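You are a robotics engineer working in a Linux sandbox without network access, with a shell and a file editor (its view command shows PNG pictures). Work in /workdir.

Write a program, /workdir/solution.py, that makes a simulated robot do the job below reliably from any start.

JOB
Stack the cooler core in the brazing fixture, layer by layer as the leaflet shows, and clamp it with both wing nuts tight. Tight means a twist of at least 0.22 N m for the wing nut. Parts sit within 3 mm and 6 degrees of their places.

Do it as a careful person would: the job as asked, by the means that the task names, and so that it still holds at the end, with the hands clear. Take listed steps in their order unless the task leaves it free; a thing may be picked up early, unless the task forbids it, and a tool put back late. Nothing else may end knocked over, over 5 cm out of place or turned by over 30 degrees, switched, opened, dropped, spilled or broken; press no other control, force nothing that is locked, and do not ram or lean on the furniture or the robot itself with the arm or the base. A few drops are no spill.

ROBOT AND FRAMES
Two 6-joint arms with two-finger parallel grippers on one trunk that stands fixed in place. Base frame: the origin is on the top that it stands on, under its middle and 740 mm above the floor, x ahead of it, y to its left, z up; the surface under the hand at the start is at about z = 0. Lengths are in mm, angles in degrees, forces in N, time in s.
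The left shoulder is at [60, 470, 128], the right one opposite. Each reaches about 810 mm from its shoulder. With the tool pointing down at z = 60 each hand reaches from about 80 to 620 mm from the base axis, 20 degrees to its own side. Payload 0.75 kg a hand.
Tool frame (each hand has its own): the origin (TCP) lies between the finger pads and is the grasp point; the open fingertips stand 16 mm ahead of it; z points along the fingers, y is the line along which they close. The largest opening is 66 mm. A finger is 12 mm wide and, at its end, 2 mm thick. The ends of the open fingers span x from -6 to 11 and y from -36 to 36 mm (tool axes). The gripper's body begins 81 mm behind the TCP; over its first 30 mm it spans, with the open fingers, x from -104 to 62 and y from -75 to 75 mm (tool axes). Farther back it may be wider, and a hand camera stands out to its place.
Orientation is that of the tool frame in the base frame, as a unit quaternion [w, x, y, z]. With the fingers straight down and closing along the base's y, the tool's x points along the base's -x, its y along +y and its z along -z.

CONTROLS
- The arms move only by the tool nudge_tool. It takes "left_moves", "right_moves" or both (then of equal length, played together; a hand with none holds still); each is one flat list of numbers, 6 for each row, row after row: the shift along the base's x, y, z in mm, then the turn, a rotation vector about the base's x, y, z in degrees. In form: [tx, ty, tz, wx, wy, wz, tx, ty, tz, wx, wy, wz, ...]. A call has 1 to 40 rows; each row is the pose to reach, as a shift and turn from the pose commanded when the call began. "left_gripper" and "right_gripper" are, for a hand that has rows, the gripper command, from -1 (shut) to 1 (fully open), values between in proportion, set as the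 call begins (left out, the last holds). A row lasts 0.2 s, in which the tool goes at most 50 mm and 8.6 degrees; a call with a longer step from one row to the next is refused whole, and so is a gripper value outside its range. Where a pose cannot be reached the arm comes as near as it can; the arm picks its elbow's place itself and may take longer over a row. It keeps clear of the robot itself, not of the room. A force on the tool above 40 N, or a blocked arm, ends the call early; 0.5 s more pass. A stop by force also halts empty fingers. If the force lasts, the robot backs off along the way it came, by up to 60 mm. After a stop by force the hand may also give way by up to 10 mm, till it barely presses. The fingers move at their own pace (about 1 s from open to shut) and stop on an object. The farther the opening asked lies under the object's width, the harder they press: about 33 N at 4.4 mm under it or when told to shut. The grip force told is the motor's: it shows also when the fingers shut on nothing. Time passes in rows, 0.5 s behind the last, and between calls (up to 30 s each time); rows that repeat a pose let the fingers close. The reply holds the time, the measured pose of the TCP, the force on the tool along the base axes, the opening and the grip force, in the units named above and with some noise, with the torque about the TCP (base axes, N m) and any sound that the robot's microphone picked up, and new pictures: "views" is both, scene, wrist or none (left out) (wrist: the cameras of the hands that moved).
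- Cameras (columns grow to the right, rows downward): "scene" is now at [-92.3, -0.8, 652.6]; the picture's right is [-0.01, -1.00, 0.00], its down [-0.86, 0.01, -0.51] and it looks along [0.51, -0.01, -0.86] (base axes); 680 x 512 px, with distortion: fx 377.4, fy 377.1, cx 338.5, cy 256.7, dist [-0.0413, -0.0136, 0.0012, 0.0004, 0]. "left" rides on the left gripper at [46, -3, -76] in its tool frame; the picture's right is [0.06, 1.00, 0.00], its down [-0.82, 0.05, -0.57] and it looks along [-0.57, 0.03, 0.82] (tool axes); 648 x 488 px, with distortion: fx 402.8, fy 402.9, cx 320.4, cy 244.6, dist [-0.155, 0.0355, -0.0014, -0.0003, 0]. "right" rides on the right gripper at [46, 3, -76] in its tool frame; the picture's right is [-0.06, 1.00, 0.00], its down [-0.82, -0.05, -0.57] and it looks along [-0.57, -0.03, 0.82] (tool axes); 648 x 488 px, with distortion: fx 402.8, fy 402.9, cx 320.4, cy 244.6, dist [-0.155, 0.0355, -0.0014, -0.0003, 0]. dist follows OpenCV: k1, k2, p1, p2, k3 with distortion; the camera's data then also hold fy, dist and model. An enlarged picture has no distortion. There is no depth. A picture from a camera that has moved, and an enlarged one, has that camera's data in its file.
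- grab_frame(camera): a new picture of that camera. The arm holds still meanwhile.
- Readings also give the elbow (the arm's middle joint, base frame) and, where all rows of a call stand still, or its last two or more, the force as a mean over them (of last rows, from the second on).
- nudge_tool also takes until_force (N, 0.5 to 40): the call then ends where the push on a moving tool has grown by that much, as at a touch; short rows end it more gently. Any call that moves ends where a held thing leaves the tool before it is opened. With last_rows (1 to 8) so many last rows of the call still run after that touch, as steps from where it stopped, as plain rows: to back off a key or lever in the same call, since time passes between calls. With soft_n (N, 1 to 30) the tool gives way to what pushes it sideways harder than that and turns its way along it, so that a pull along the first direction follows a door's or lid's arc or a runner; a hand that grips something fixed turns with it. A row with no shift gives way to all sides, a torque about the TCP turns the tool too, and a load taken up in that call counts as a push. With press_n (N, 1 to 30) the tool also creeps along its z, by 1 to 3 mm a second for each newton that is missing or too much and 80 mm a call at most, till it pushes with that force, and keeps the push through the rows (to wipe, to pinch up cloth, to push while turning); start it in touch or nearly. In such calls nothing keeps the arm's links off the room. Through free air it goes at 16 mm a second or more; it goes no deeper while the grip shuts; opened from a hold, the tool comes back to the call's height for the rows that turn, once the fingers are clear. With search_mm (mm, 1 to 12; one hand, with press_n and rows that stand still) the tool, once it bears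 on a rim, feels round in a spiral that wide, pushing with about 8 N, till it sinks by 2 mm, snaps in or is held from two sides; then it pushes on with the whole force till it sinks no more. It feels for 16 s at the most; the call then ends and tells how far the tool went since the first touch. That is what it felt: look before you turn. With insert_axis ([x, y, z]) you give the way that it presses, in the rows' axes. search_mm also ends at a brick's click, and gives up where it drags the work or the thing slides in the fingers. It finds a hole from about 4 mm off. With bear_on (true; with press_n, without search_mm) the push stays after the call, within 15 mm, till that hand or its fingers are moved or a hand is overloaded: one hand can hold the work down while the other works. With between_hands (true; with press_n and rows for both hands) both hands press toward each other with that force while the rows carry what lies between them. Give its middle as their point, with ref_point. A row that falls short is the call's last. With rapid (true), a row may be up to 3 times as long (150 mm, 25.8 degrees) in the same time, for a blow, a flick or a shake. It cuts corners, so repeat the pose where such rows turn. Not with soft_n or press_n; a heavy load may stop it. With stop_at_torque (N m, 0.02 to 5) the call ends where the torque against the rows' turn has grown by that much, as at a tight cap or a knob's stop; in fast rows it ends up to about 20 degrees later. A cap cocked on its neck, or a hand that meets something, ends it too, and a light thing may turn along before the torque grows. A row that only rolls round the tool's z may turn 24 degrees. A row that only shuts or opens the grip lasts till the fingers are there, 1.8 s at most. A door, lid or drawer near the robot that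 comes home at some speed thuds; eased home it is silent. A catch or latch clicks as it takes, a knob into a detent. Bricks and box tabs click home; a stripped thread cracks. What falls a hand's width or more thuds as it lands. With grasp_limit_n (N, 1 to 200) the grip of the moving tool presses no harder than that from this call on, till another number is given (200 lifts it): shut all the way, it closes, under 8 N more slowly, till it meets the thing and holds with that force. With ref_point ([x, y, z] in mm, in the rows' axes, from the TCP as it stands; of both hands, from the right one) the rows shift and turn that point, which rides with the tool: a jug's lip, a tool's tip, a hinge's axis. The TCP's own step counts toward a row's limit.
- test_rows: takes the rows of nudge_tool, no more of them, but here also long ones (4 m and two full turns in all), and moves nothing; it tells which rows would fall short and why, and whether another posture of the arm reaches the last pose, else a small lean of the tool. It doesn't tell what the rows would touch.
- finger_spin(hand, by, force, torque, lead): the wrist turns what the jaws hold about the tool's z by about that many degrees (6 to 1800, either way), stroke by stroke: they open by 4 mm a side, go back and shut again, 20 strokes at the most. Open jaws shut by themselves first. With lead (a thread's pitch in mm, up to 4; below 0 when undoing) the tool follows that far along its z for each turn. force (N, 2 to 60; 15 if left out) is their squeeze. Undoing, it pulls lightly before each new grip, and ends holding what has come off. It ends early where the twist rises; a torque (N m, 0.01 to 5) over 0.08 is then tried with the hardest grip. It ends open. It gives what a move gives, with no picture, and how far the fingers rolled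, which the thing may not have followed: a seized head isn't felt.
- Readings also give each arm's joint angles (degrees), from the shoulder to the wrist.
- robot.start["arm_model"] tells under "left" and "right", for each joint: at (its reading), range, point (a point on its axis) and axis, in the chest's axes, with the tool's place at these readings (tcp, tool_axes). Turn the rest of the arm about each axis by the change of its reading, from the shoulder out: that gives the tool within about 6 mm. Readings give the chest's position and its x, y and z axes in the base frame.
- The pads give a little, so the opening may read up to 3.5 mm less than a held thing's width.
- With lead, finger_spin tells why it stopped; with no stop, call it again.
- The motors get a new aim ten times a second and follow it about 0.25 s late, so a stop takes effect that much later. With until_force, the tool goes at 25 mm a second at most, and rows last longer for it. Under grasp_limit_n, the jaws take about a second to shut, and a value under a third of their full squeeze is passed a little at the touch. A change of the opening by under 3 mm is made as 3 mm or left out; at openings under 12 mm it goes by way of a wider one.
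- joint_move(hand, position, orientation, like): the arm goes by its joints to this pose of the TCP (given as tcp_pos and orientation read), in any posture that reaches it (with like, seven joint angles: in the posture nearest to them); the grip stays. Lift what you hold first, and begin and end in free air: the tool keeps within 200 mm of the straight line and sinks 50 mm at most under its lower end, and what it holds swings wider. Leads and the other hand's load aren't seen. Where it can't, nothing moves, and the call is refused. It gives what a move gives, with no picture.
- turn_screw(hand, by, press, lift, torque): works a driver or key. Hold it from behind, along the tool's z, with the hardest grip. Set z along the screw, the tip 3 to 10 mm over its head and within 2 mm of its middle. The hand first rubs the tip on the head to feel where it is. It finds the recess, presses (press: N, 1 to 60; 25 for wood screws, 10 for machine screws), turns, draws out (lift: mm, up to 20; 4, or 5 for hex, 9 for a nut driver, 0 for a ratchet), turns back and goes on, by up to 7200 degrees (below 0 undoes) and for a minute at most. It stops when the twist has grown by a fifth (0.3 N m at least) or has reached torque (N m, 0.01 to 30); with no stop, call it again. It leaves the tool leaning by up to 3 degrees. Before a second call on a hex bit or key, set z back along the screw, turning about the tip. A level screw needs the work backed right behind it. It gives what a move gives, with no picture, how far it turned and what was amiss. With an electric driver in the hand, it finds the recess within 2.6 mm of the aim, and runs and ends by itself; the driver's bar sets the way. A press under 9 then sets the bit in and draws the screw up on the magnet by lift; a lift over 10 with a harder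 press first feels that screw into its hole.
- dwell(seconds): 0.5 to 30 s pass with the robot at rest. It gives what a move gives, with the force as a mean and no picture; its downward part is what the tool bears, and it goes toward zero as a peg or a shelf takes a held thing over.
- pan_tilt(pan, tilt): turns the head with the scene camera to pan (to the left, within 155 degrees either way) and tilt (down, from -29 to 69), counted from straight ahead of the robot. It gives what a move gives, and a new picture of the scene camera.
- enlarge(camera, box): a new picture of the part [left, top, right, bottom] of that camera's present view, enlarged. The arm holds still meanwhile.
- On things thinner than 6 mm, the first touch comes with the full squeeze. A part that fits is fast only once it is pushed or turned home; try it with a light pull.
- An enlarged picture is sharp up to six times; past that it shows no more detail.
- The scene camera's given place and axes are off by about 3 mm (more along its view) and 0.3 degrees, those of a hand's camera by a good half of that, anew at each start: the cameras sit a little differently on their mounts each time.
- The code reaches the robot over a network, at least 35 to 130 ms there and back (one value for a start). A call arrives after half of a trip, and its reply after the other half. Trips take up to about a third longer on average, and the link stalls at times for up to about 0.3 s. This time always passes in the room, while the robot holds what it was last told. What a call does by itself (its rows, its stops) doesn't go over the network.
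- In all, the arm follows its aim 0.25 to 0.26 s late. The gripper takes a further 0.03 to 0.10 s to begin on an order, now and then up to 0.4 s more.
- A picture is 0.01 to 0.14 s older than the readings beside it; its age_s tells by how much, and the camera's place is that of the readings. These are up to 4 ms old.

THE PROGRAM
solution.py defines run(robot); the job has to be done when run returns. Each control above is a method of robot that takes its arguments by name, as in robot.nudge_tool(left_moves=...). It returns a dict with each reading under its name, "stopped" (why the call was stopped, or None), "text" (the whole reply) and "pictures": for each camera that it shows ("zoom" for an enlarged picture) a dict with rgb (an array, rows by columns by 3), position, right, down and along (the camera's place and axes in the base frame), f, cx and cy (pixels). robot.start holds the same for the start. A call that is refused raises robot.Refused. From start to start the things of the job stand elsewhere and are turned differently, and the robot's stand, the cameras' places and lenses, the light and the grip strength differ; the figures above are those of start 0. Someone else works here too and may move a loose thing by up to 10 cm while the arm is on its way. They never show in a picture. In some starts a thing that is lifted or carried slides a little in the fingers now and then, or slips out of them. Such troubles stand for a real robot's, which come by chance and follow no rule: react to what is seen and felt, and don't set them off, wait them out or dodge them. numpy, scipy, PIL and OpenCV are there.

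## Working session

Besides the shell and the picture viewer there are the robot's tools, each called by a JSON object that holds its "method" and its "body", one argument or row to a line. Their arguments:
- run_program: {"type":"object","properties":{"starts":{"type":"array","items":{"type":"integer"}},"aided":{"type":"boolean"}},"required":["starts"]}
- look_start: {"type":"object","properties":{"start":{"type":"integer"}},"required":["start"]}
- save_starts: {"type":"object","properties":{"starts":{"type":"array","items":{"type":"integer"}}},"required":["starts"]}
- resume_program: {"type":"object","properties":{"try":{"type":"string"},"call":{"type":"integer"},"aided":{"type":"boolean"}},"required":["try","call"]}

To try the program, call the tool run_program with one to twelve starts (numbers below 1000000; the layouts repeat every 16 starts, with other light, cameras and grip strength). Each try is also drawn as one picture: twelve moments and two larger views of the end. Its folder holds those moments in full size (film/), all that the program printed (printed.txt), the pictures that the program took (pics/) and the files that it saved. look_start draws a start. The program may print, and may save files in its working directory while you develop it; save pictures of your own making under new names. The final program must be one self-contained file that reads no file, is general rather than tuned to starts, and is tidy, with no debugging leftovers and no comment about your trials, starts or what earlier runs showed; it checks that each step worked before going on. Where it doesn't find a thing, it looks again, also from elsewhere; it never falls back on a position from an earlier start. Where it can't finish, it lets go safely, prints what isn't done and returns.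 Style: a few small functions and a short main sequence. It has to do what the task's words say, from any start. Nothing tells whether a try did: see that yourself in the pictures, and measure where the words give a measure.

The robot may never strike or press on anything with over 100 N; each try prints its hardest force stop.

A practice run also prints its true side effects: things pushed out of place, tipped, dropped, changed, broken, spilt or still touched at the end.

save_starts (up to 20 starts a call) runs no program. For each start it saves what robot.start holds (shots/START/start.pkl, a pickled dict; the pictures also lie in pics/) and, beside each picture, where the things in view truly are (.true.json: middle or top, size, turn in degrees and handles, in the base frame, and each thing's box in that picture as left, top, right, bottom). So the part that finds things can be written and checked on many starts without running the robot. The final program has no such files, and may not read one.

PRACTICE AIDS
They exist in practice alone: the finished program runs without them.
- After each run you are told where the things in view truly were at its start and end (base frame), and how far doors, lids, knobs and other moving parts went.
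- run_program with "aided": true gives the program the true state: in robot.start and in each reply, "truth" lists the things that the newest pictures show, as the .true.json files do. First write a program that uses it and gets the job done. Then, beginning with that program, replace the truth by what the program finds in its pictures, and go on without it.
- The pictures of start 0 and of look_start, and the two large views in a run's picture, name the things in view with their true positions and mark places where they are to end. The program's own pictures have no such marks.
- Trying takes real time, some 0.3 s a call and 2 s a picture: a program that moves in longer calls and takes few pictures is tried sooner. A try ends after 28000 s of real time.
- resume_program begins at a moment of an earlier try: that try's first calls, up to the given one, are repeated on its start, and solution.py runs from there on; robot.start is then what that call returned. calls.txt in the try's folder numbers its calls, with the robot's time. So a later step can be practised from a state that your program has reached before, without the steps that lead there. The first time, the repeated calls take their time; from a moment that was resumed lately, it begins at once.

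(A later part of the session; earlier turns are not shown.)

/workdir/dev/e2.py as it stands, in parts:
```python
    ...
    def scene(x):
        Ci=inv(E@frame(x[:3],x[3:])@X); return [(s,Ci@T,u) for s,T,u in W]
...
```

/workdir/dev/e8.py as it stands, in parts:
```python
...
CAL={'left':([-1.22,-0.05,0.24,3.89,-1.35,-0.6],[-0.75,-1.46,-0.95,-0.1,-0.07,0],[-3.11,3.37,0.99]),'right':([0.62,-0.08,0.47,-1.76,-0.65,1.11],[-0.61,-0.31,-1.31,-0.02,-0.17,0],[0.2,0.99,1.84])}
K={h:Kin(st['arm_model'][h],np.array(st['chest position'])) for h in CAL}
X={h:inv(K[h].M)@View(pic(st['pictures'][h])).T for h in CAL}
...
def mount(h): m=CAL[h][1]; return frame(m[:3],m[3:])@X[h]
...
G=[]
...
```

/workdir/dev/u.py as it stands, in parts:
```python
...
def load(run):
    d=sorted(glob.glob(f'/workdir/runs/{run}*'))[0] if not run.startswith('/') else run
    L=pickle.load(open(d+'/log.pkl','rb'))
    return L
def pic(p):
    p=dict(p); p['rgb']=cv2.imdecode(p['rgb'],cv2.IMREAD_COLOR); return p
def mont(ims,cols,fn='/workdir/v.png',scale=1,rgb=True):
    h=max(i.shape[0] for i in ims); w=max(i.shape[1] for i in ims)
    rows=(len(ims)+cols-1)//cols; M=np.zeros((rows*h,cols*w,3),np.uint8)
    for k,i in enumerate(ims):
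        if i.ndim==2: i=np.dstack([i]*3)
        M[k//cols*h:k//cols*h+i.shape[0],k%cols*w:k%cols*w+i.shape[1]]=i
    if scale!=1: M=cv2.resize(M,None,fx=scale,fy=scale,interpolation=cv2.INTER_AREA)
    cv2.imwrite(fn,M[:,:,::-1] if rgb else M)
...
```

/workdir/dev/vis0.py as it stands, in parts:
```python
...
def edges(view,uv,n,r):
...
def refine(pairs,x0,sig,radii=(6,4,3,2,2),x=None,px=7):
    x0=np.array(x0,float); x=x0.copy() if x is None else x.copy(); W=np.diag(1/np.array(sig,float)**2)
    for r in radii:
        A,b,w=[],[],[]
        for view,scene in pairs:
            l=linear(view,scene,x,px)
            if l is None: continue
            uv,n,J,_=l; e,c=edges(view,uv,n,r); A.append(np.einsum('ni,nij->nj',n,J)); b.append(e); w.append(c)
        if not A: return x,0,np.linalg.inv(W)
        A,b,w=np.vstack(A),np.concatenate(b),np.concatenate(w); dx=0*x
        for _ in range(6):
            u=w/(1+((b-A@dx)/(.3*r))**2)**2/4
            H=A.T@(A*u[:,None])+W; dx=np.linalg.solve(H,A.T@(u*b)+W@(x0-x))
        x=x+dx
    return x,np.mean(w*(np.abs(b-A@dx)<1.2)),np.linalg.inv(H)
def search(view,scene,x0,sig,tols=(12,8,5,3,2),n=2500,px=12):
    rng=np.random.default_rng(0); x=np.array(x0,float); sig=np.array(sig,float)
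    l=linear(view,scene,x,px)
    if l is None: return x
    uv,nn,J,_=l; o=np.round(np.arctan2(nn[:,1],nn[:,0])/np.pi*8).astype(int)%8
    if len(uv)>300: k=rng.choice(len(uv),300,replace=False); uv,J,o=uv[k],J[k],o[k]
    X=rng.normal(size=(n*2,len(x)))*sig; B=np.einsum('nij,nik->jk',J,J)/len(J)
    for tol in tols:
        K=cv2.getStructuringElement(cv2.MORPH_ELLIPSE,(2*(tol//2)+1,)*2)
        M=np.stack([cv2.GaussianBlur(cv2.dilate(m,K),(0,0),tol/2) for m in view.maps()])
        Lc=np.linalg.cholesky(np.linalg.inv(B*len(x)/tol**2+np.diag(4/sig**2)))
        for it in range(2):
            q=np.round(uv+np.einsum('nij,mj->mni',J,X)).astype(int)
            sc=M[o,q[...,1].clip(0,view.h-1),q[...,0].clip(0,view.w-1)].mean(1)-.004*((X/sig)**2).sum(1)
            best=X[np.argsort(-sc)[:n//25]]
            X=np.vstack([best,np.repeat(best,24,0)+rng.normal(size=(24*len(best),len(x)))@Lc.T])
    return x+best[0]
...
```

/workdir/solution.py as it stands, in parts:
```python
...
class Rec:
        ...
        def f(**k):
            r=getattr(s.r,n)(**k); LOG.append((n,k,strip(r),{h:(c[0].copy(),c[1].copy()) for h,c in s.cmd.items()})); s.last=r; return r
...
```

View /workdir/v.png

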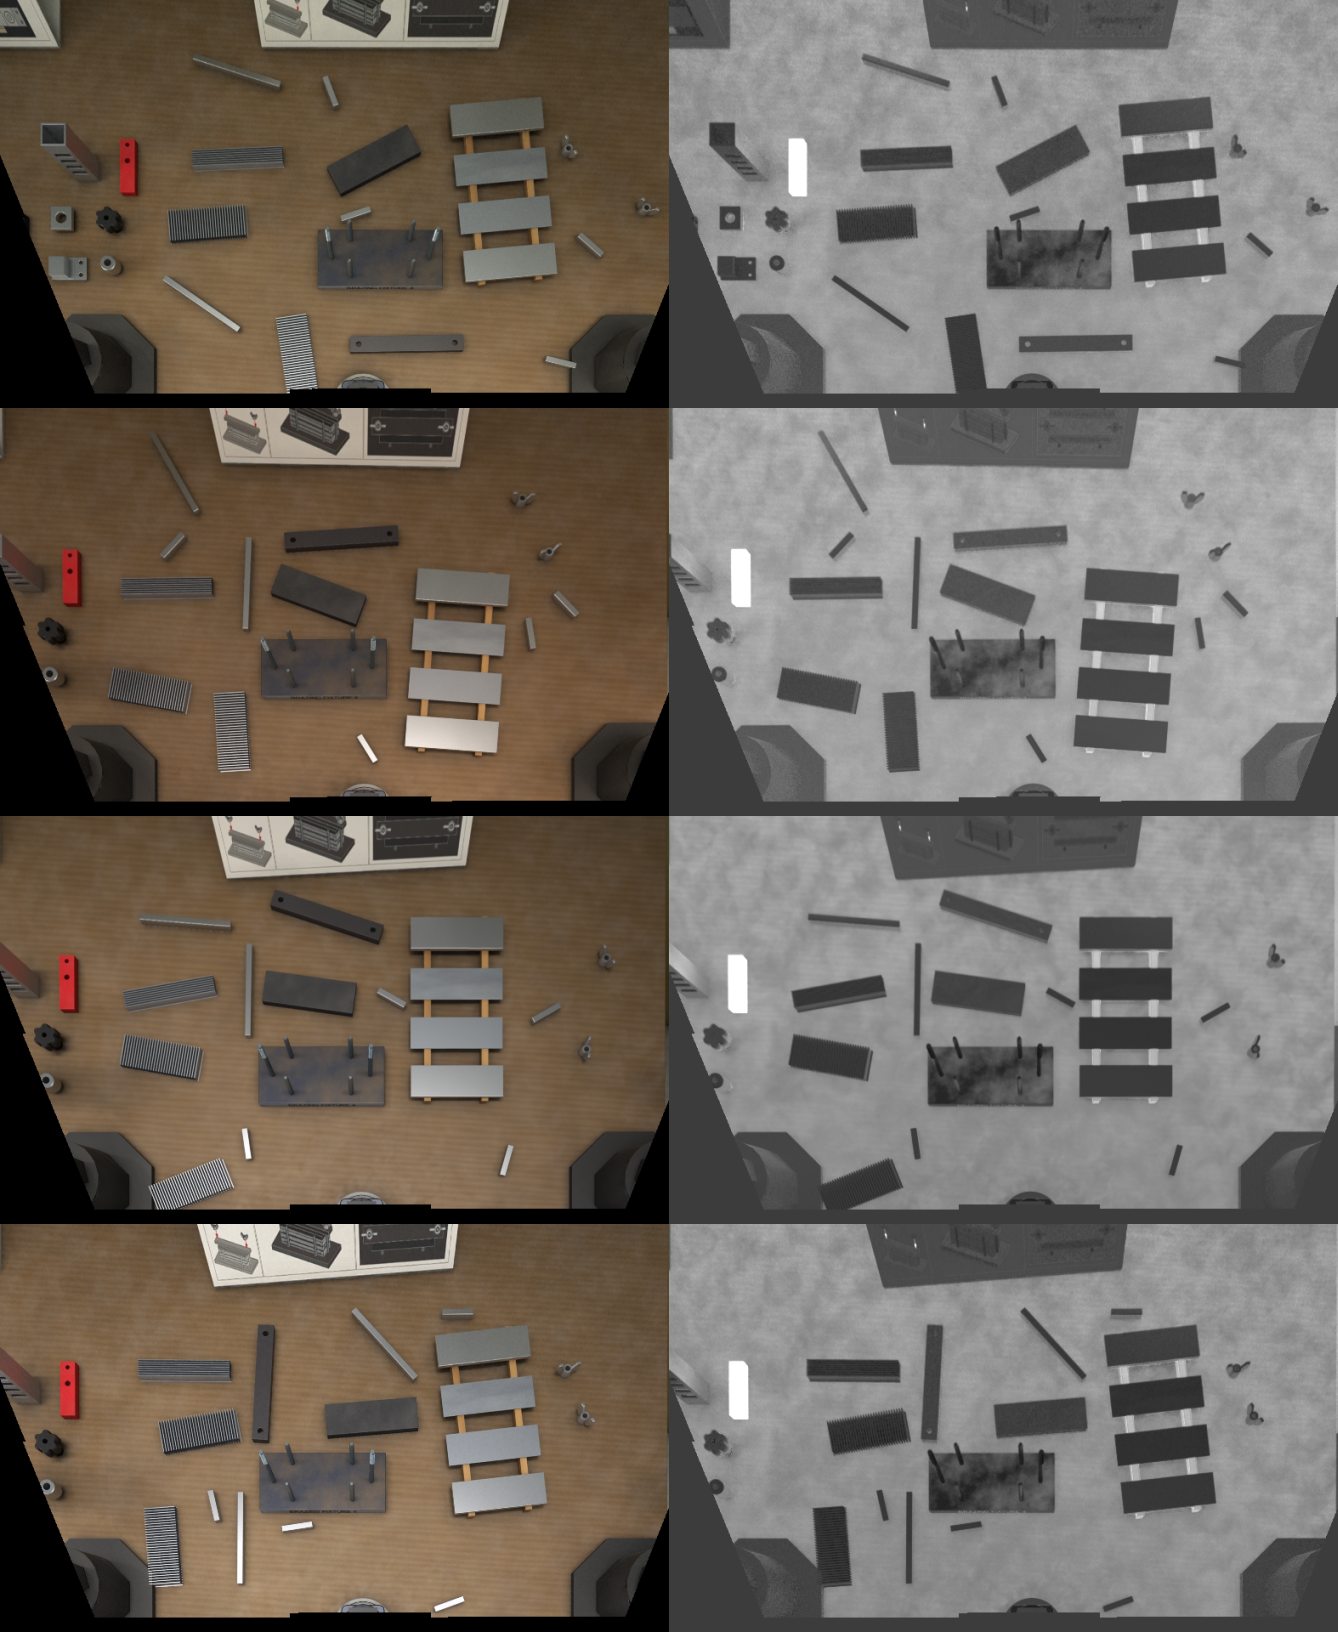

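```bash
cd /workdir && df -h . | tail -1 && mkdir -p src && cat > src/10_geometry.py <<'EOF'
"""Stacks the cooler core in the brazing fixture and clamps it with the two wing nuts.

Things are found by fitting their edges in the pictures. The head camera maps the table; the hand
cameras tie each arm's joint readings to that map. Lengths are in mm, angles in degrees.
"""
from itertools import product

import cv2
import numpy as np
from scipy.optimize import minimize
from scipy.spatial import ConvexHull
from scipy.spatial.transform import Rotation


class Trouble(Exception):
    """A step did not work out."""


# ---------------------------------------------------------------- poses

def frame(shift=(0, 0, 0), turn=(0, 0, 0)):
    """A 4 x 4 pose from a shift and a rotation vector."""
    pose = np.eye(4)
    pose[:3, :3] = cv2.Rodrigues(np.radians(np.asarray(turn, float)))[0]
    pose[:3, 3] = shift
    return pose


def flat(x=0, y=0, z=0, yaw=0):
    return frame((x, y, z), (0, 0, yaw))


def moved(pose, step):
    """The pose after a shift and turn along its own axes."""
    return pose @ frame(step[:3], step[3:6])


def inverse(pose):
    back = np.eye(4)
    back[:3, :3] = pose[:3, :3].T
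    back[:3, 3] = -pose[:3, :3].T @ pose[:3, 3]
    return back


def apply(pose, points):
    return np.asarray(points) @ pose[:3, :3].T + pose[:3, 3]


def turn_of(matrix):
    return Rotation.from_matrix(matrix[:3, :3]).as_rotvec(degrees=True)


def yaw_of(pose):
    return np.degrees(np.arctan2(pose[1, 0], pose[0, 0]))


def step_between(start, end):
    """The shift and turn, along the start's own axes, that leads to the end."""
    change = inverse(start) @ end
    return np.r_[change[:3, 3], turn_of(change)]


def row_between(start, end):
    """The shift and turn, along the base's axes, that leads from start to end."""
    return np.r_[end[:3, 3] - start[:3, 3], turn_of(end[:3, :3] @ start[:3, :3].T)]


def from_axes(axes, position):
    pose = frame(position)
    pose[:3, :3] = Rotation.from_matrix(np.transpose(axes)).as_matrix()
    return pose


def spread(*sigmas):
    return np.diag(np.square(np.hstack(sigmas).astype(float)))


def raised(pose, height):
    return frame((0, 0, height)) @ pose

EOF
cat > src/20_shapes.py <<'EOF'

# ---------------------------------------------------------------- the things of the job

class Shape:
    """Convex bodies, and the rims of holes in them, in a thing's own frame."""

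    def __init__(self, *bodies, rims=()):
        self.bodies, self.planes, edges = bodies, [], []
        for points in bodies:
            hull = ConvexHull(points)
            faces = hull.equations
            self.planes.append(np.unique(faces.round(5), axis=0))
            for i, k in np.ndindex(hull.neighbors.shape):
                j = hull.neighbors[i, k]
                if i < j and faces[i, :3] @ faces[j, :3] < 0.9999:
                    edges.append((*points[np.delete(hull.simplices[i], k)], faces[i], faces[j]))
        for rim in rims:
            top = np.array([0, 0, 1, -rim[0, 2]])
            edges += [(a, b, top, -top) for a, b in zip(rim, np.roll(rim, 1, axis=0))]
        self.starts, self.ends, self.left, self.right = map(np.array, zip(*edges))
        self.sharp = (self.left[:, :3] * self.right[:, :3]).sum(1) < 0.7
        self.points = np.vstack(bodies)
        self.middles = np.array([(body.min(0) + body.max(0)) / 2 for body in bodies])
        self.radii = np.array([np.linalg.norm(np.ptp(body, axis=0)) / 2 for body in bodies])

    def outline(self, eye, step):
        """Evenly spaced points, with their directions, on the edges that face the eye."""
        left, right = self.left @ np.r_[eye, 1] > 0, self.right @ np.r_[eye, 1] > 0
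        shown = (left ^ right) | (left & self.sharp)
        starts, runs = self.starts[shown], (self.ends - self.starts)[shown]
        lengths = np.linalg.norm(runs, axis=1)
        total = np.cumsum(lengths)
        at = np.arange(step / 2, lengths.sum(), step)
        edge = np.searchsorted(total, at)
        along = runs[edge] / lengths[edge, None]
        return starts[edge] + along * (at - (total - lengths)[edge])[:, None], along

    def hides(self, eye, points):
        """Which of the points lie behind the shape, seen from the eye."""
        rays = points - eye
        lengths = np.linalg.norm(rays, axis=1)
        offsets = self.middles - eye
        near = (offsets ** 2).sum(1) - (rays / lengths[:, None] @ offsets.T) ** 2 < self.radii ** 2
        hidden = np.zeros(len(points), bool)
        for planes, mine in zip(self.planes, near.T):
            if mine.any():
                slope = rays[mine] @ planes[:, :3].T + 1e-9
                cut = -(planes @ np.r_[eye, 1] + 0.2) / slope
                enter = np.where(slope < 0, cut, 0).max(1)
                leave = np.where(slope > 0, cut, 9).min(1)
                hidden[mine] |= (enter < leave) & (enter < 1 - 0.5 / lengths[mine])
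        return hidden


def block(length, width, height):
    return np.array(list(product((-length / 2, length / 2), (-width / 2, width / 2), (0, height))))


def circle(x, y, z, radius):
    angles = np.linspace(0, 2 * np.pi, 16, endpoint=False)
    return np.c_[x + radius * np.cos(angles), y + radius * np.sin(angles), np.full(16, z)]


def post(x, y, *rings):
    """A round body through rings of (height, radius)."""
    return np.vstack([circle(x, y, z, radius) for z, radius in rings])


STUD_X, STUD_TOP, PIN_TOP, BASE_TOP, RACK_TOP = 84.75, 93.4, 62.7, 12.0, 12.0
SIZES = {
    'fixture': (220, 100, BASE_TOP), 'thick plate': (160, 54, 5), 'thin sheet': (160, 54, 1.5),
    'wide fin': (139, 54, 10), 'narrow fin': (160, 33, 10), 'short bar': (54, 10, 10),
    'long bar': (160, 10, 10), 'graphite block': (160, 54, 10), 'pressure bar': (200, 28, 10),
    'wing nut': (40, 17, 20),
}
WING = [(5, 1.5), (8.5, 1.5), (20, 14), (20, 17), (19, 20), (12.5, 20), (5, 8)]
SHAPES = {kind: Shape(block(*size)) for kind, size in SIZES.items()} | {
    'fixture': Shape(
        block(*SIZES['fixture']),
        *[post(x, y, (BASE_TOP, 4), (PIN_TOP - 5, 4), (PIN_TOP, 2.1))
          for x, y in product((-52, 52), (-31.75, 31.75))],
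        *[post(x, 0, (BASE_TOP, 4), (STUD_TOP - 1.5, 4), (STUD_TOP, 2.9)) for x in (-STUD_X, STUD_X)]),
    'wide fin': Shape(block(134.6, 54, 10)),
    'narrow fin': Shape(block(160, 28.6, 10)),
    'pressure bar': Shape(block(*SIZES['pressure bar']), rims=[circle(x, 0, 10, 4.8) for x in (-STUD_X, STUD_X)]),
    'wing nut': Shape(
        post(0, 0, (0, 8.5), (10, 7.5)),
        *[np.array([(side * x, y, z) for x, z in WING for y in (-1.9, 1.9)]) for side in (-1, 1)],
        rims=[circle(0, 0, 10, 4.3)]),
}


class Thing:
    """A thing of the job. Its frame lies in the middle of its underside, with x along its length."""

    def __init__(self, kind, pose):
        self.kind, self.pose, self.stacked = kind, pose, False

    @property
    def shape(self):
        return SHAPES[self.kind]

    @property
    def size(self):
        return SIZES[self.kind]

EOF
cat > src/30_vision.py <<'EOF'

# ---------------------------------------------------------------- fitting edges in pictures

class View:
    """One picture with its lens and the camera's pose as the robot tells it."""

    def __init__(self, picture):
        self.image = cv2.GaussianBlur(picture['rgb'].astype(np.float32), (0, 0), 0.6)
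        self.size = np.array(self.image.shape[1::-1])
        self.focal = np.array([picture['f'], picture.get('fy', picture['f'])])
        self.centre = np.array([picture['cx'], picture['cy']])
        self.lens = picture.get('dist', [0] * 5)
        self.pose = from_axes([picture['right'], picture['down'], picture['along']], picture['position'])
        self.open = np.ones(self.image.shape[:2], np.uint8)

    def pixels(self, points):
        """Where points of the camera's frame show."""
        x, y = np.moveaxis(np.clip(points[..., :2] / np.maximum(points[..., 2:], 1), -1.4, 1.4), -1, 0)
        k1, k2, p1, p2, _ = self.lens
        r2 = x * x + y * y
        gain = 1 + k1 * r2 + k2 * r2 * r2 + 2 * p1 * y + 2 * p2 * x
        return np.stack([x * gain + p2 * r2, y * gain + p1 * r2], -1) * self.focal + self.centre

    def margin(self, pixels):
        return np.minimum(pixels, self.size - 1 - pixels).min(-1)

    def sees(self, pixels):
        seen = self.margin(pixels) > 4
        seen[seen] = self.open[tuple(pixels[seen].round().astype(int).T[::-1])] > 0
        return seen

    def colours(self, pixels):
        return cv2.remap(self.image, pixels.astype(np.float32), None, cv2.INTER_LINEAR,
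                         borderMode=cv2.BORDER_REPLICATE)

    def cover(self, points, rim):
        """Marks the image of a convex body, and a rim round it, as hidden."""
        ahead = points[points[:, 2] > 5]
        if len(ahead) > 2:
            hull = cv2.convexHull(self.pixels(ahead).round().astype(np.int32))
            cv2.fillConvexPoly(self.open, hull, 0)
            cv2.polylines(self.open, [hull], True, 0, 2 * rim)

    def edge_maps(self):
        """How much of an edge each pixel shows, for eight directions across it."""
        tone = np.log(self.image + 25)
        gx, gy = cv2.Sobel(tone, -1, 1, 0, scale=1 / 8), cv2.Sobel(tone, -1, 0, 1, scale=1 / 8)
        xx, xy, yy = [cv2.GaussianBlur((a * b).sum(2), (0, 0), 0.8) for a, b in ((gx, gx), (gx, gy), (gy, gy))]
        maps = []
        for angle in np.arange(8) * np.pi / 8:
            c, s = float(np.cos(angle)), float(np.sin(angle))
            across = c * c * xx + 2 * c * s * xy + s * s * yy
            strength = np.sqrt(np.maximum(4 * across - 3 * (xx + yy), 0))
            maps.append(np.clip((strength - 0.012) / 0.05, 0, 1) * self.open)
        return maps

    def nearest_edges(self, pixels, normals, reach):
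        """Along each normal: how far off the likeliest edge lies, and how clear it is."""
        steps = np.arange(-reach - 1, reach + 1.01, 0.5)
        lines = pixels[:, None] + steps[:, None] * normals[:, None]
        aside = normals[:, None, ::-1] * (1, -1)
        profile = sum(self.colours(lines + offset * aside) for offset in (-2, 0, 2)) / 3
        slope = np.linalg.norm(profile[:, 2:] - profile[:, :-2], axis=2) / (profile.mean((1, 2))[:, None] + 25)
        before, at, after, steps = slope[:, :-2], slope[:, 1:-1], slope[:, 2:], steps[2:-2]
        merit = ((at >= before) & (at > after)) * np.minimum(at, 0.12) * np.exp(-1.4 * (steps / reach) ** 2)
        best = np.arange(len(pixels)), merit.argmax(1)
        before, at, after = before[best], at[best], after[best]
        fine = 0.25 * np.clip((before - after) / np.minimum(before - 2 * at + after, -1e-6), -1, 1)
        return steps[best[1]] + fine, np.clip((at - 0.012) / 0.04, 0, 1) * (merit[best] > 0)


def expected_edges(view, scene, x, spacing):
    """The edge points that a scene should show: pixels, normals, derivatives by x, and whose they are.

    scene(x) lists (shape, pose in the camera's frame, weight); a weight of 0 only hides the others.
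    """
    items = scene(x)
    own, owner, tangents = [], [], []
    for k, (shape, pose, weight) in enumerate(items):
        if weight:
            eye = inverse(pose)[:3, 3]
            points, along = shape.outline(eye, spacing / weight * max(np.linalg.norm(eye), 90) / view.focal[0])
            own.append(points)
            owner.append(np.full(len(points), k))
            tangents.append(along @ pose[:3, :3].T)
    own, owner, tangents = np.vstack(own), np.concatenate(owner), np.vstack(tangents)

    def placed(items):
        poses = np.array([pose for _, pose, _ in items])[owner]
        return np.einsum('nij,nj->ni', poses[:, :3, :3], own) + poses[:, :3, 3]

    points = placed(items)
    seen = view.sees(view.pixels(points)) & (points[:, 2] > 20)
    for shape, pose, _ in items:
        back = inverse(pose)
        seen[seen] = ~shape.hides(back[:3, 3], apply(back, points[seen]))
    own, owner, points = own[seen], owner[seen], points[seen]
    pixels = view.pixels(points)
    normals = (view.pixels(points + 0.1 * tangents[seen]) - pixels)[:, ::-1] * (-1, 1)
    normals /= np.linalg.norm(normals, axis=1, keepdims=True) + 1e-9
    slopes = np.stack([(view.pixels(placed(scene(x + step))) - pixels) / 0.01 for step in np.eye(len(x)) / 100], -1)
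    return pixels, normals, slopes, owner


def search(view, scene, prior, tolerances=(12, 8, 5, 3, 2)):
    """A rough fit from afar: many guesses at x, the best of which breed while the tolerance shrinks."""
    size = len(prior)
    pixels, normals, slopes, _ = expected_edges(view, scene, np.zeros(size), 8)
    if len(pixels) < 10:
        return np.zeros(size)
    random = np.random.default_rng(0)
    some = random.permutation(len(pixels))[:300]
    pixels, normals, slopes = pixels[some], normals[some], slopes[some]
    direction = np.round(np.arctan2(normals[:, 1], normals[:, 0]) / np.pi * 8).astype(int) % 8
    stiffness, effect = np.linalg.inv(prior), np.einsum('nij,nik->jk', slopes, slopes) / len(slopes)
    guesses = random.normal(size=(4000, size)) @ np.linalg.cholesky(prior).T * 1.3
    sharp = view.edge_maps()
    for tolerance in tolerances:
        disc = cv2.getStructuringElement(cv2.MORPH_ELLIPSE, (tolerance // 2 * 2 + 1,) * 2)
        maps = np.stack([cv2.GaussianBlur(cv2.dilate(m, disc), (0, 0), tolerance / 2) for m in sharp])
        jitter = np.linalg.cholesky(np.linalg.inv(effect * size / tolerance ** 2 + 4 * stiffness))
        for _ in range(2):
            shifts = (guesses @ slopes.reshape(-1, size).T).reshape(len(guesses), -1, 2)
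            at = np.clip(pixels + shifts + 0.5, 0, view.size - 1).astype(int)
            merit = maps[direction, at[..., 1], at[..., 0]].mean(1) - 0.003 * (guesses @ stiffness * guesses).sum(1)
            best = guesses[np.argsort(-merit)[:80]]
            guesses = np.vstack([best, np.repeat(best, 20, 0) + random.normal(size=(1600, size)) @ jitter.T])
    return best[0]


class Fit:
    """The x, drawn toward 0 by its prior covariance, that lays scenes on the edges of their views."""

    def __init__(self, shots, prior, guess=None, reaches=(5, 3, 2, 2)):
        self.x = np.zeros(len(prior)) if guess is None else guess
        stiffness = np.linalg.inv(prior)
        for reach in reaches:
            rows = [self.measure(view, scene, reach) for view, scene in shots]
            slopes, offsets, clear, self.owner = (np.concatenate(part) for part in zip(*rows))
            step = np.zeros(len(prior))
            for _ in range(6):
                weights = clear / (1 + ((offsets - slopes @ step) / (0.3 * reach)) ** 2) ** 2 / 4
                information = slopes.T @ (slopes * weights[:, None]) + stiffness
                step = np.linalg.solve(information, slopes.T @ (weights * offsets) - stiffness @ self.x)
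            self.x = self.x + step
        self.covariance = np.linalg.inv(information)
        self.matched = clear * (np.abs(offsets - slopes @ step) < 1.2)

    def measure(self, view, scene, reach):
        pixels, normals, slopes, owner = expected_edges(view, scene, self.x, 7)
        offsets, clear = view.nearest_edges(pixels, normals, reach) if len(pixels) else (owner, owner)
        return np.einsum('ni,nij->nj', normals, slopes), offsets, clear, owner

    def quality(self, item=None):
        """The share of the expected edges that were found, of all items or of one."""
        mine = self.matched if item is None else self.matched[self.owner == item]
        return mine.sum() / max(len(mine), 12)

EOF
cat > dev/build.py <<'EOF'
import glob,sys
src=''.join(open(f).read() for f in sorted(glob.glob('/workdir/src/*.py')))
open('/workdir/dev/sol.py','w').write(src)
if len(sys.argv)>1:
    extra=''.join('\n\n'+open('/workdir/dev/'+n+'.py').read() for n in sys.argv[1:] if n!='final')
    open('/workdir/solution.py','w').write(src.rstrip()+'\n'+extra)
print(src.count('\n'),'lines')
EOF
cat > dev/d.py <<'EOF'
import numpy as np, cv2, pickle, glob, sys, time
from u import load,pic,mont,plot
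from sol import *
import sol
def draw(view,scene,x,scale=1,spacing=5,box=None):
    im=view.image.copy(); im[view.open==0]*=(1,.7,.7); im=np.clip(im*min(2.0,max(1,110/im.mean())),0,255).astype(np.uint8)
    im=cv2.resize(im,None,fx=scale,fy=scale,interpolation=cv2.INTER_CUBIC)
    p,n,_,o=expected_edges(view,scene,x,spacing)
    if len(p):
        e,c=view.nearest_edges(p,n,2)
        for u,ee,cc in zip(p,e,c): cv2.circle(im,tuple(np.round(((u+.5)*scale-.5)*16).astype(int)),11,(0,255,0) if abs(ee)<1.2 and cc>.4 else (255,0,0),-1,cv2.LINE_AA,4)
    if box is not None: im=im[int(box[1]*scale):int(box[3]*scale),int(box[0]*scale):int(box[2]*scale)]
    return im
def tiles(i):
    L=load('00%d_start%d'%(4 if i<8 else 5,i))
    return [View(pic(r['pictures']['zoom'])) for n,k,r,c in L if n=='enlarge'],[r['truth'] for n,k,r,c in L if n=='pan_tilt'][0]
NAMES={'thick side plate':'thick plate','thin parting sheet':'thin sheet'}
def true_things(tr):
    out=[]
    for t in tr:
        k=NAMES.get(t['name'],t['name'])
        if k in SIZES: out.append(Thing(k,flat(*t['centre'][:2],t['foot_top_z'][0],t['yaw']+(90 if k=='short bar' else 0))))
    return out
EOF
cd dev && python3 build.py && cat > t1.py <<'EOF'
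from d import *
import e8
ims=[]
def one(k,kind,pose,box=None,scale=1.5):
    v0,C=e8.G[k]; p=dict(rgb=v0.rgb,f=v0.f[0],fy=v0.f[1],cx=v0.c[0],cy=v0.c[1],dist=v0.dist,right=v0.T[:3,0],down=v0.T[:3,1],along=v0.T[:3,2],position=v0.T[:3,3]); v=View(p)
    sc=lambda x:[(SHAPES[kind],inverse(C)@moved(pose,x),1)]
    P=spread(1,1,.3,.1,.1,1); t=time.time(); f=Fit([(v,sc)],P,search(v,sc,P)); print(kind,f.x,f.quality(),time.time()-t)
    ims.append(draw(v,sc,f.x,scale,8,box))
one(7,'wide fin',flat(321,310,0,-93),scale=1.05); one(8,'wide fin',flat(321,310,0,-93),scale=1.05); one(9,'narrow fin',flat(423,344,0,-109),scale=1.05); one(11,'narrow fin',flat(423,344,0,-109),scale=1.05)
for k in (14,16,18,20): one(k,'wing nut',flat(387,-440,0,47),scale=1)
mont(ims,2)
EOF
python3 t1.py
```

```text
/dev/vda        252G  1.7G   80G   3% /
344 lines
[[  0.06  -0.82  -0.57  46.93]
 [  1.     0.05   0.03  -2.57]
 [  0.    -0.58   0.82 -75.76]
 [  0.     0.     0.     1.  ]] [[ -0.06  -0.82  -0.57  46.01]
 [  1.    -0.05  -0.03   3.07]
 [  0.    -0.58   0.82 -75.59]
 [  0.     0.     0.     1.  ]]
wide fin [-0.36  0.16 -0.03 -0.   -0.02  0.38] 0.78437865 0.23485827445983887
wide fin [-0.55  0.27 -0.01  0.    0.    0.25] 0.6222139 0.19871187210083008
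narrow fin [-0.11 -1.09 -0.    0.    0.    0.56] 0.54170686 0.15922045707702637
narrow fin [-0.73  0.16  0.06 -0.    0.01 -0.03] 0.6490501 0.16023635864257812
wing nut [ 0.58  0.32 -0.01 -0.    0.    0.6 ] 0.38439485 0.20450401306152344
wing nut [ 0.74  0.12  0.03 -0.01  0.    0.17] 0.65046245 0.18923091888427734
wing nut [ 0.82  0.39 -0.02 -0.01  0.   -0.63] 0.46879092 0.19869375228881836
wing nut [ 0.56 -0.61  0.06  0.    0.   -0.09] 0.36934054 0.2054286003112793
```

View /workdir/v.png

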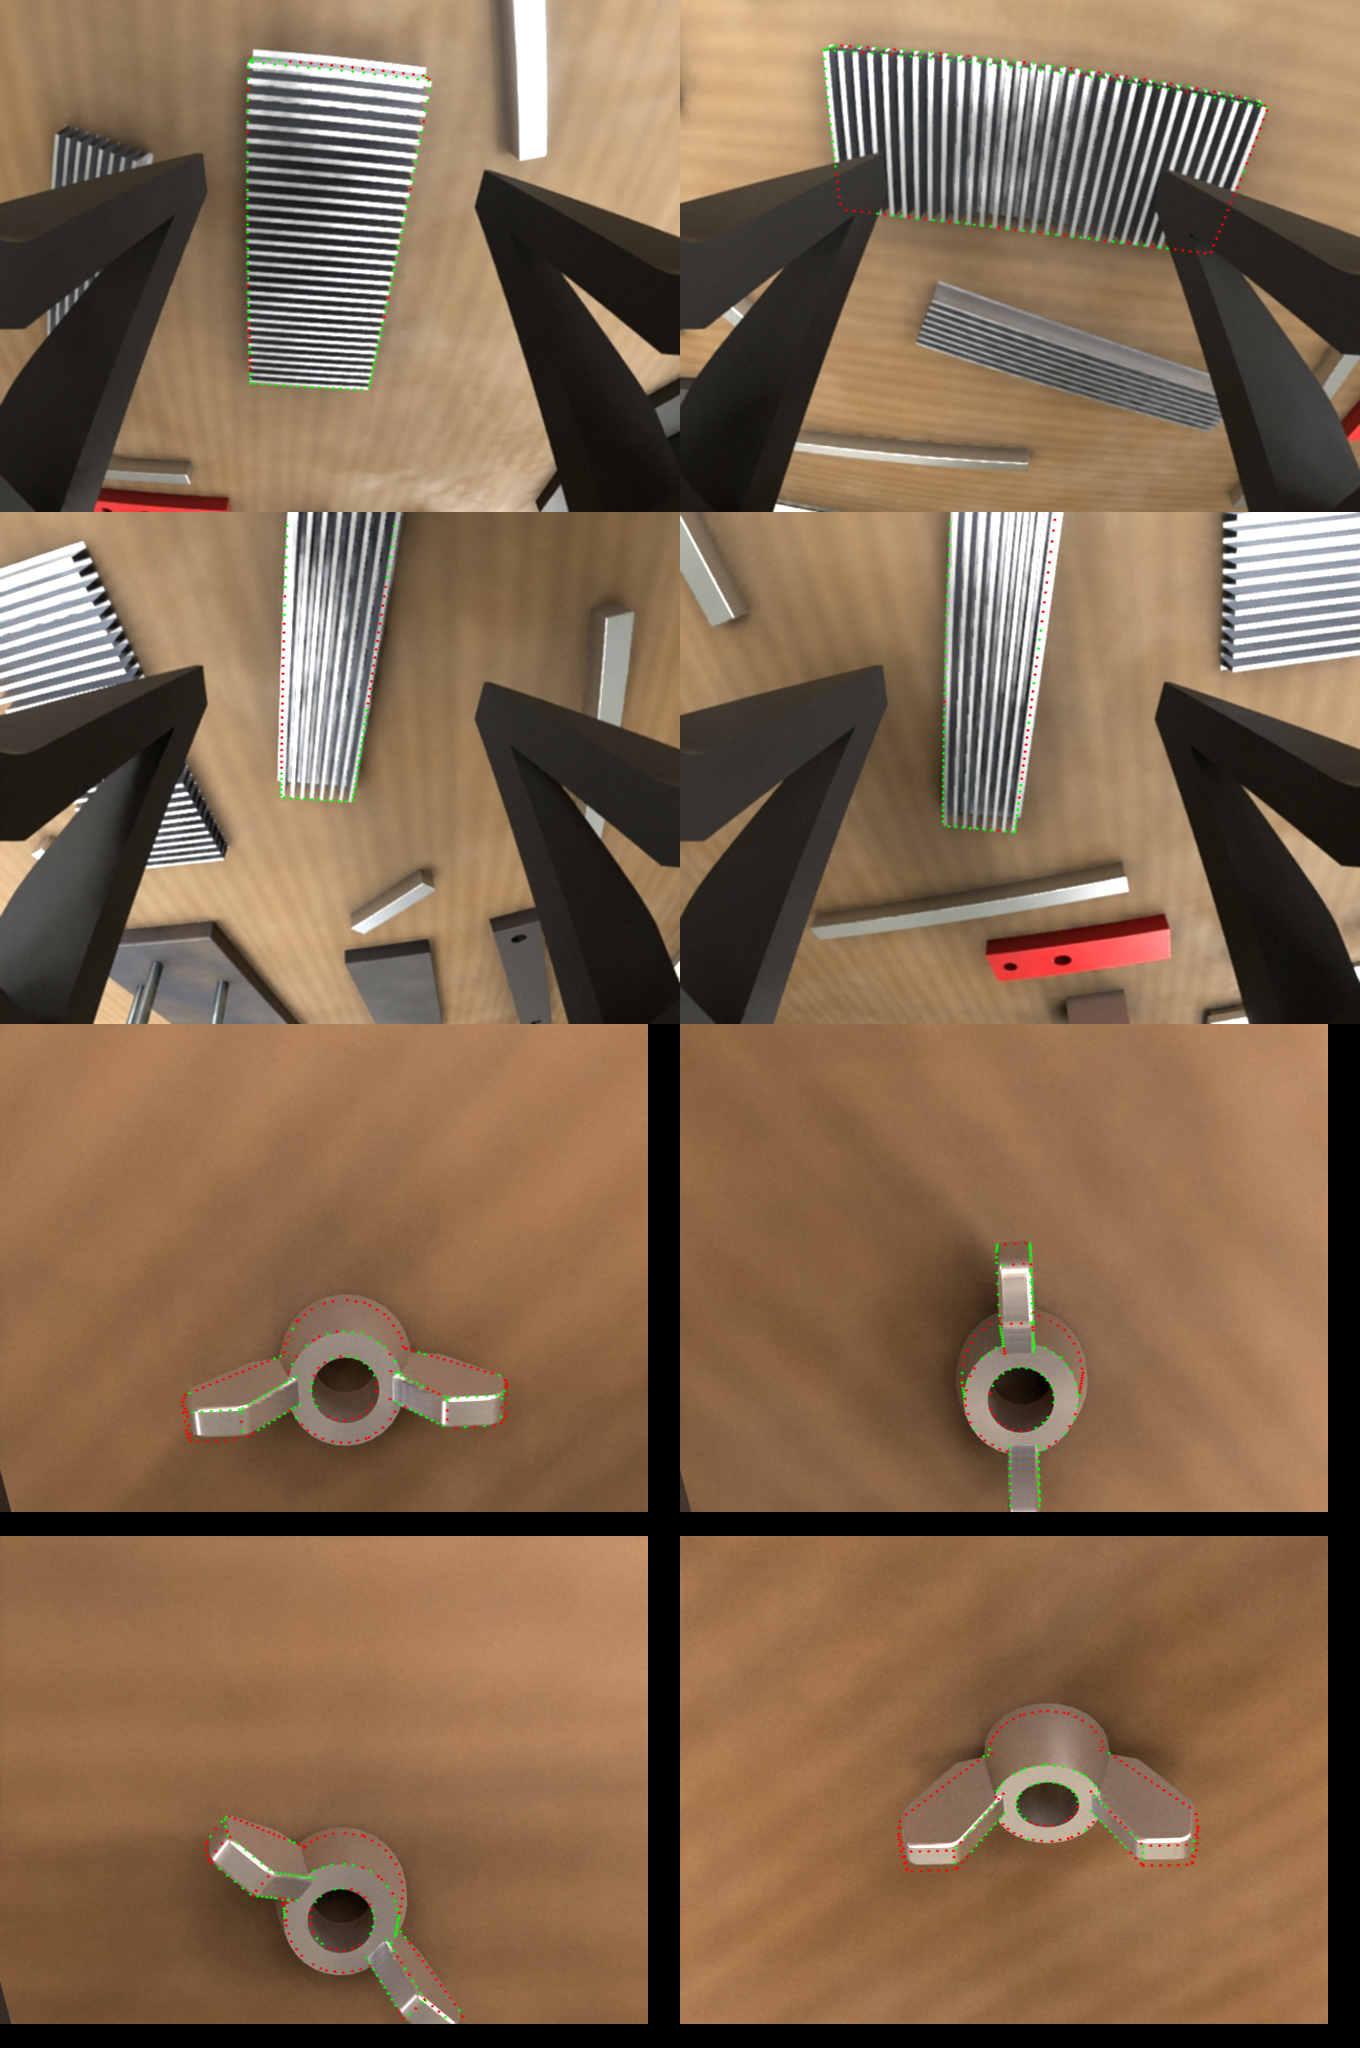

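```bash
cd /workdir/dev && cat > t2.py <<'EOF'
from d import *
import e8
def vw(k):
    v0,C=e8.G[k]; return View(dict(rgb=v0.rgb,f=v0.f[0],fy=v0.f[1],cx=v0.c[0],cy=v0.c[1],dist=v0.dist,right=v0.T[:3,0],down=v0.T[:3,1],along=v0.T[:3,2],position=v0.T[:3,3])),C
V=[vw(k) for k in (14,16,18,20)]
names='r0 r1 h hole t x1 z1 x2 z2 x3 top x4 z5'.split()
p0=np.array([8.9,7.6,9.8,4.3,1.9,12,3,19.6,13,18.6,19.2,12.8,9.8])
def shape(p):
    r0,r1,h,hole,t,x1,z1,x2,z2,x3,top,x4,z5=p
    W=[(6.2,z1),(x1,z1),(x2,z2),(x3,top),(x4,top),(6.2,z5)]
    return Shape(post(0,0,(0,r0),(h,r1)),*[np.array([(s*x,y,z) for x,z in W for y in (-t,t)]) for s in (-1,1)],rims=[circle(0,0,h,hole)])
def cost(x):
    sh=shape(x[:13]); tot=0
    for i,(v,C) in enumerate(V):
        pose=moved(flat(387,-440,0,47),[x[13+3*i],x[14+3*i],0,0,0,x[15+3*i]])
        p,n,_,o=expected_edges(v,lambda y:[(sh,inverse(C)@pose,1)],np.zeros(1),4)
        g=lambda s:v.colours((p+s*n)[:,None])[:,0]
        d=np.linalg.norm(g(1.5)-g(-1.5),axis=1); tot+=np.sqrt(np.minimum(d,40)).mean()
    return -tot
x=np.r_[p0,.58,.32,.6,.74,.12,.17,.82,.39,-.6,.56,-.4,0]
best=cost(x)
for step in (.4,.2,.2,.1,.1,.05):
    for j in list(range(13,25))+list(range(13)):
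        for s in (1,-1):
            while True:
                y=x.copy(); y[j]+=s*step; c=cost(y)
                if c<best: best,x=c,y
                else: break
    print(best,dict(zip(names,x[:13].round(2))),x[13:])
sh=shape(x[:13]); ims=[]
for i,(v,C) in enumerate(V):
    pose=moved(flat(387,-440,0,47),[x[13+3*i],x[14+3*i],0,0,0,x[15+3*i]])
    ims.append(draw(v,lambda y:[(sh,inverse(C)@pose,1)],np.zeros(1),1.5,8,(160,120 if i==3 else 208,540,400 if i==3 else 488)))
mont(ims,2)
mont([np.clip(255*(e8.G[k][0].rgb/255.)**.5,0,255).astype(np.uint8) for k in (0,2,3,4)],2,'../v2.png')
EOF
python3 t2.py | tail -3
```

```text
-21.596323 {'r0': np.float64(9.3), 'r1': np.float64(7.6), 'h': np.float64(10.6), 'hole': np.float64(4.4), 't': np.float64(1.9), 'x1': np.float64(12.5), 'z1': np.float64(2.9), 'x2': np.float64(20.0), 'z2': np.float64(13.1), 'x3': np.float64(18.6), 'top': np.float64(19.2), 'x4': np.float64(12.4), 'z5': np.float64(10.6)} [ 0.78  0.22 -0.2   0.74  0.12  0.27  0.82  0.19 -0.4   0.56 -0.4   0.2 ]
-21.680721 {'r0': np.float64(9.3), 'r1': np.float64(7.6), 'h': np.float64(10.6), 'hole': np.float64(4.4), 't': np.float64(1.9), 'x1': np.float64(12.5), 'z1': np.float64(2.9), 'x2': np.float64(20.0), 'z2': np.float64(13.1), 'x3': np.float64(18.6), 'top': np.float64(19.2), 'x4': np.float64(12.4), 'z5': np.float64(10.6)} [ 0.78  0.22 -0.3   0.74  0.12  0.27  0.82  0.29 -0.3   0.56 -0.3   0.1 ]
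-21.752375 {'r0': np.float64(9.3), 'r1': np.float64(7.6), 'h': np.float64(10.6), 'hole': np.float64(4.45), 't': np.float64(1.9), 'x1': np.float64(12.5), 'z1': np.float64(2.9), 'x2': np.float64(20.0), 'z2': np.float64(13.1), 'x3': np.float64(18.6), 'top': np.float64(19.2), 'x4': np.float64(12.4), 'z5': np.float64(10.6)} [ 0.78  0.22 -0.3   0.74  0.12  0.22  0.77  0.24 -0.3   0.61 -0.35  0.05]
```

View /workdir/v.png

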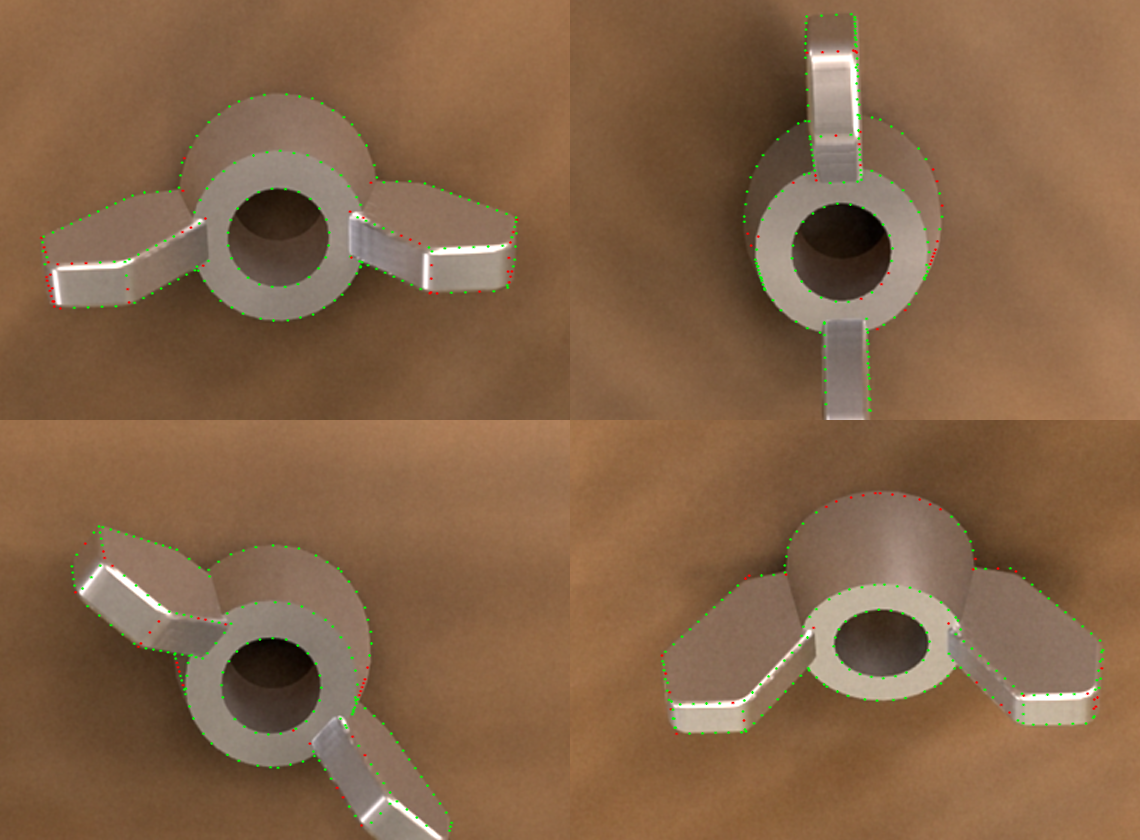

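View /workdir/v2.png

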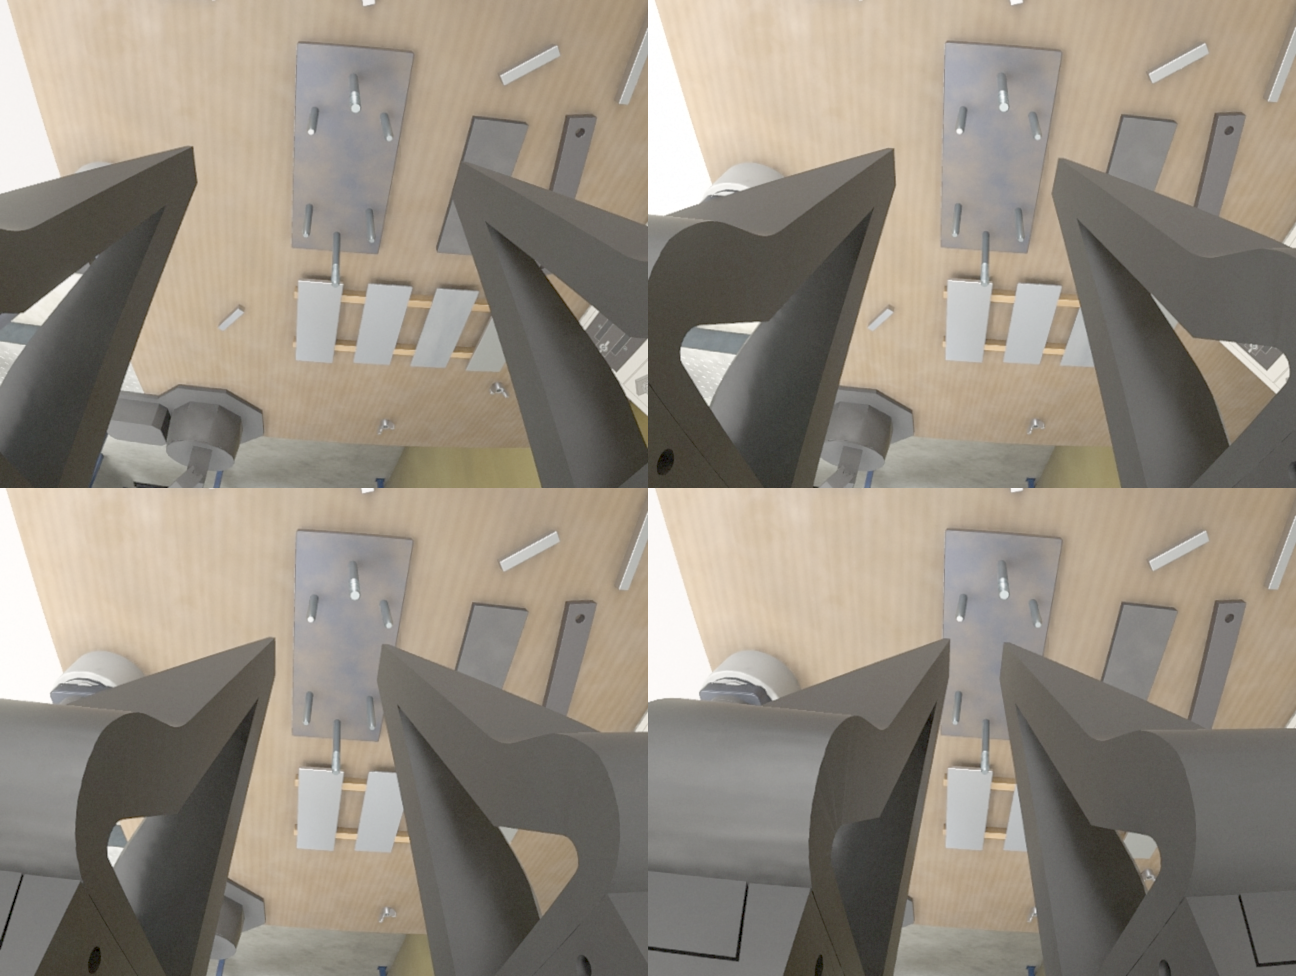

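```bash
cd /workdir/dev && cat > t3.py <<'EOF'
from d import *
import e8
def vw(k):
    v0,C=e8.G[k]; return View(dict(rgb=v0.rgb,f=v0.f[0],fy=v0.f[1],cx=v0.c[0],cy=v0.c[1],dist=v0.dist,right=v0.T[:3,0],down=v0.T[:3,1],along=v0.T[:3,2],position=v0.T[:3,3]))
V=[(vw(k),g,e8.mount('left')) for k,g in enumerate((66,53.1,39.7,26.1,12.9))]+[(vw(k),66,e8.mount('right')) for k in (13,15)]
for n,k,r,c in e8.L[3:20]:
    if 'left_finger_gap' in r: print(r['left_finger_gap'],end=' ')
names='xa xb zt  xl yl  xu yo xo'.split()
p0=np.array([9,-.65,14.9,-12,5.6,21,25,18.])
def lines(p,g):
    xa,xb,zt,xl,yl,xu,yo,xo=p; P=[];D=[]
    for s in (-1,1):
        f=lambda x,y,z:np.array([x,s*(g/2+y),z]); A=f(xa,0,zt); B=f(xb,0,zt)
        for a,b,t1 in ((A,B,1),(B,f(xl,yl,-41),1),(A,f(xo,yo,-41),.55),(A,f(xu,yl,-41),.6)):
            t=np.linspace(.06,t1-.06,20)[:,None]; P.append(a+t*(b-a)); D.append(np.tile((b-a)/np.linalg.norm(b-a),(20,1)))
    return np.vstack(P),np.vstack(D)
def pn(p,v,g,M):
    P,D=lines(p,g); a=v.pixels(apply(inverse(M),P)); t=v.pixels(apply(inverse(M),P+.1*D))-a; t/=np.linalg.norm(t,axis=1)[:,None]; return a,t[:,::-1]*(-1,1)
from scipy.optimize import least_squares
p=p0.copy()
for r in (14,8,4,2,2):
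    obs=[]
    for v,g,M in V:
        a,n=pn(p,v,g,M); e,c=v.nearest_edges(a,n,r); obs.append((a+e[:,None]*n,n,c*(v.margin(a)>5)))
    s=least_squares(lambda p:np.concatenate([((pn(p,v,g,M)[0]-a)*n).sum(1)*c for (v,g,M),(a,n,c) in zip(V,obs)]+[(p-p0)*.02]),p,loss='cauchy',f_scale=r/4); p=s.x
    print(p,[np.median(abs(f)).round(2) for f in s.fun[:-8].reshape(len(V),-1)])
ims=[]
for v,g,M in V[::2]:
    im=np.clip(255*(v.image/255.)**.5,0,255).astype(np.uint8)
    for u in pn(p,v,g,M)[0]: cv2.circle(im,tuple(np.round(u*16).astype(int)),14,(0,255,0),-1,cv2.LINE_AA,4)
    ims.append(im)
mont(ims,2)
EOF
python3 t3.py | tail -5
```

```text
66.0 66.0 66.0 53.1 53.1 39.9 39.9 26.1 26.1 12.9 12.9 0.0 [ 9.13 -4.11 15.88 -9.76  5.56 19.6  32.6  18.12] [np.float64(0.62), np.float64(0.77), np.float64(0.91), np.float64(0.75), np.float64(0.81), np.float64(1.56), np.float64(1.55)]
[ 9.27 -4.57 15.59 -9.77  5.8  19.28 33.99 18.05] [np.float64(0.53), np.float64(0.61), np.float64(0.82), np.float64(0.62), np.float64(0.72), np.float64(1.59), np.float64(1.44)]
[ 9.24 -4.47 15.56 -9.87  5.83 19.38 32.36 18.69] [np.float64(0.41), np.float64(0.5), np.float64(0.66), np.float64(0.5), np.float64(0.62), np.float64(0.98), np.float64(0.91)]
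[ 9.27 -4.4  15.55 -9.83  5.77 19.44 29.85 19.48] [np.float64(0.27), np.float64(0.36), np.float64(0.38), np.float64(0.41), np.float64(0.52), np.float64(0.38), np.float64(0.34)]
[ 9.25 -4.39 15.56 -9.8   5.73 19.48 29.09 19.78] [np.float64(0.25), np.float64(0.36), np.float64(0.35), np.float64(0.42), np.float64(0.53), np.float64(0.21), np.float64(0.23)]
```

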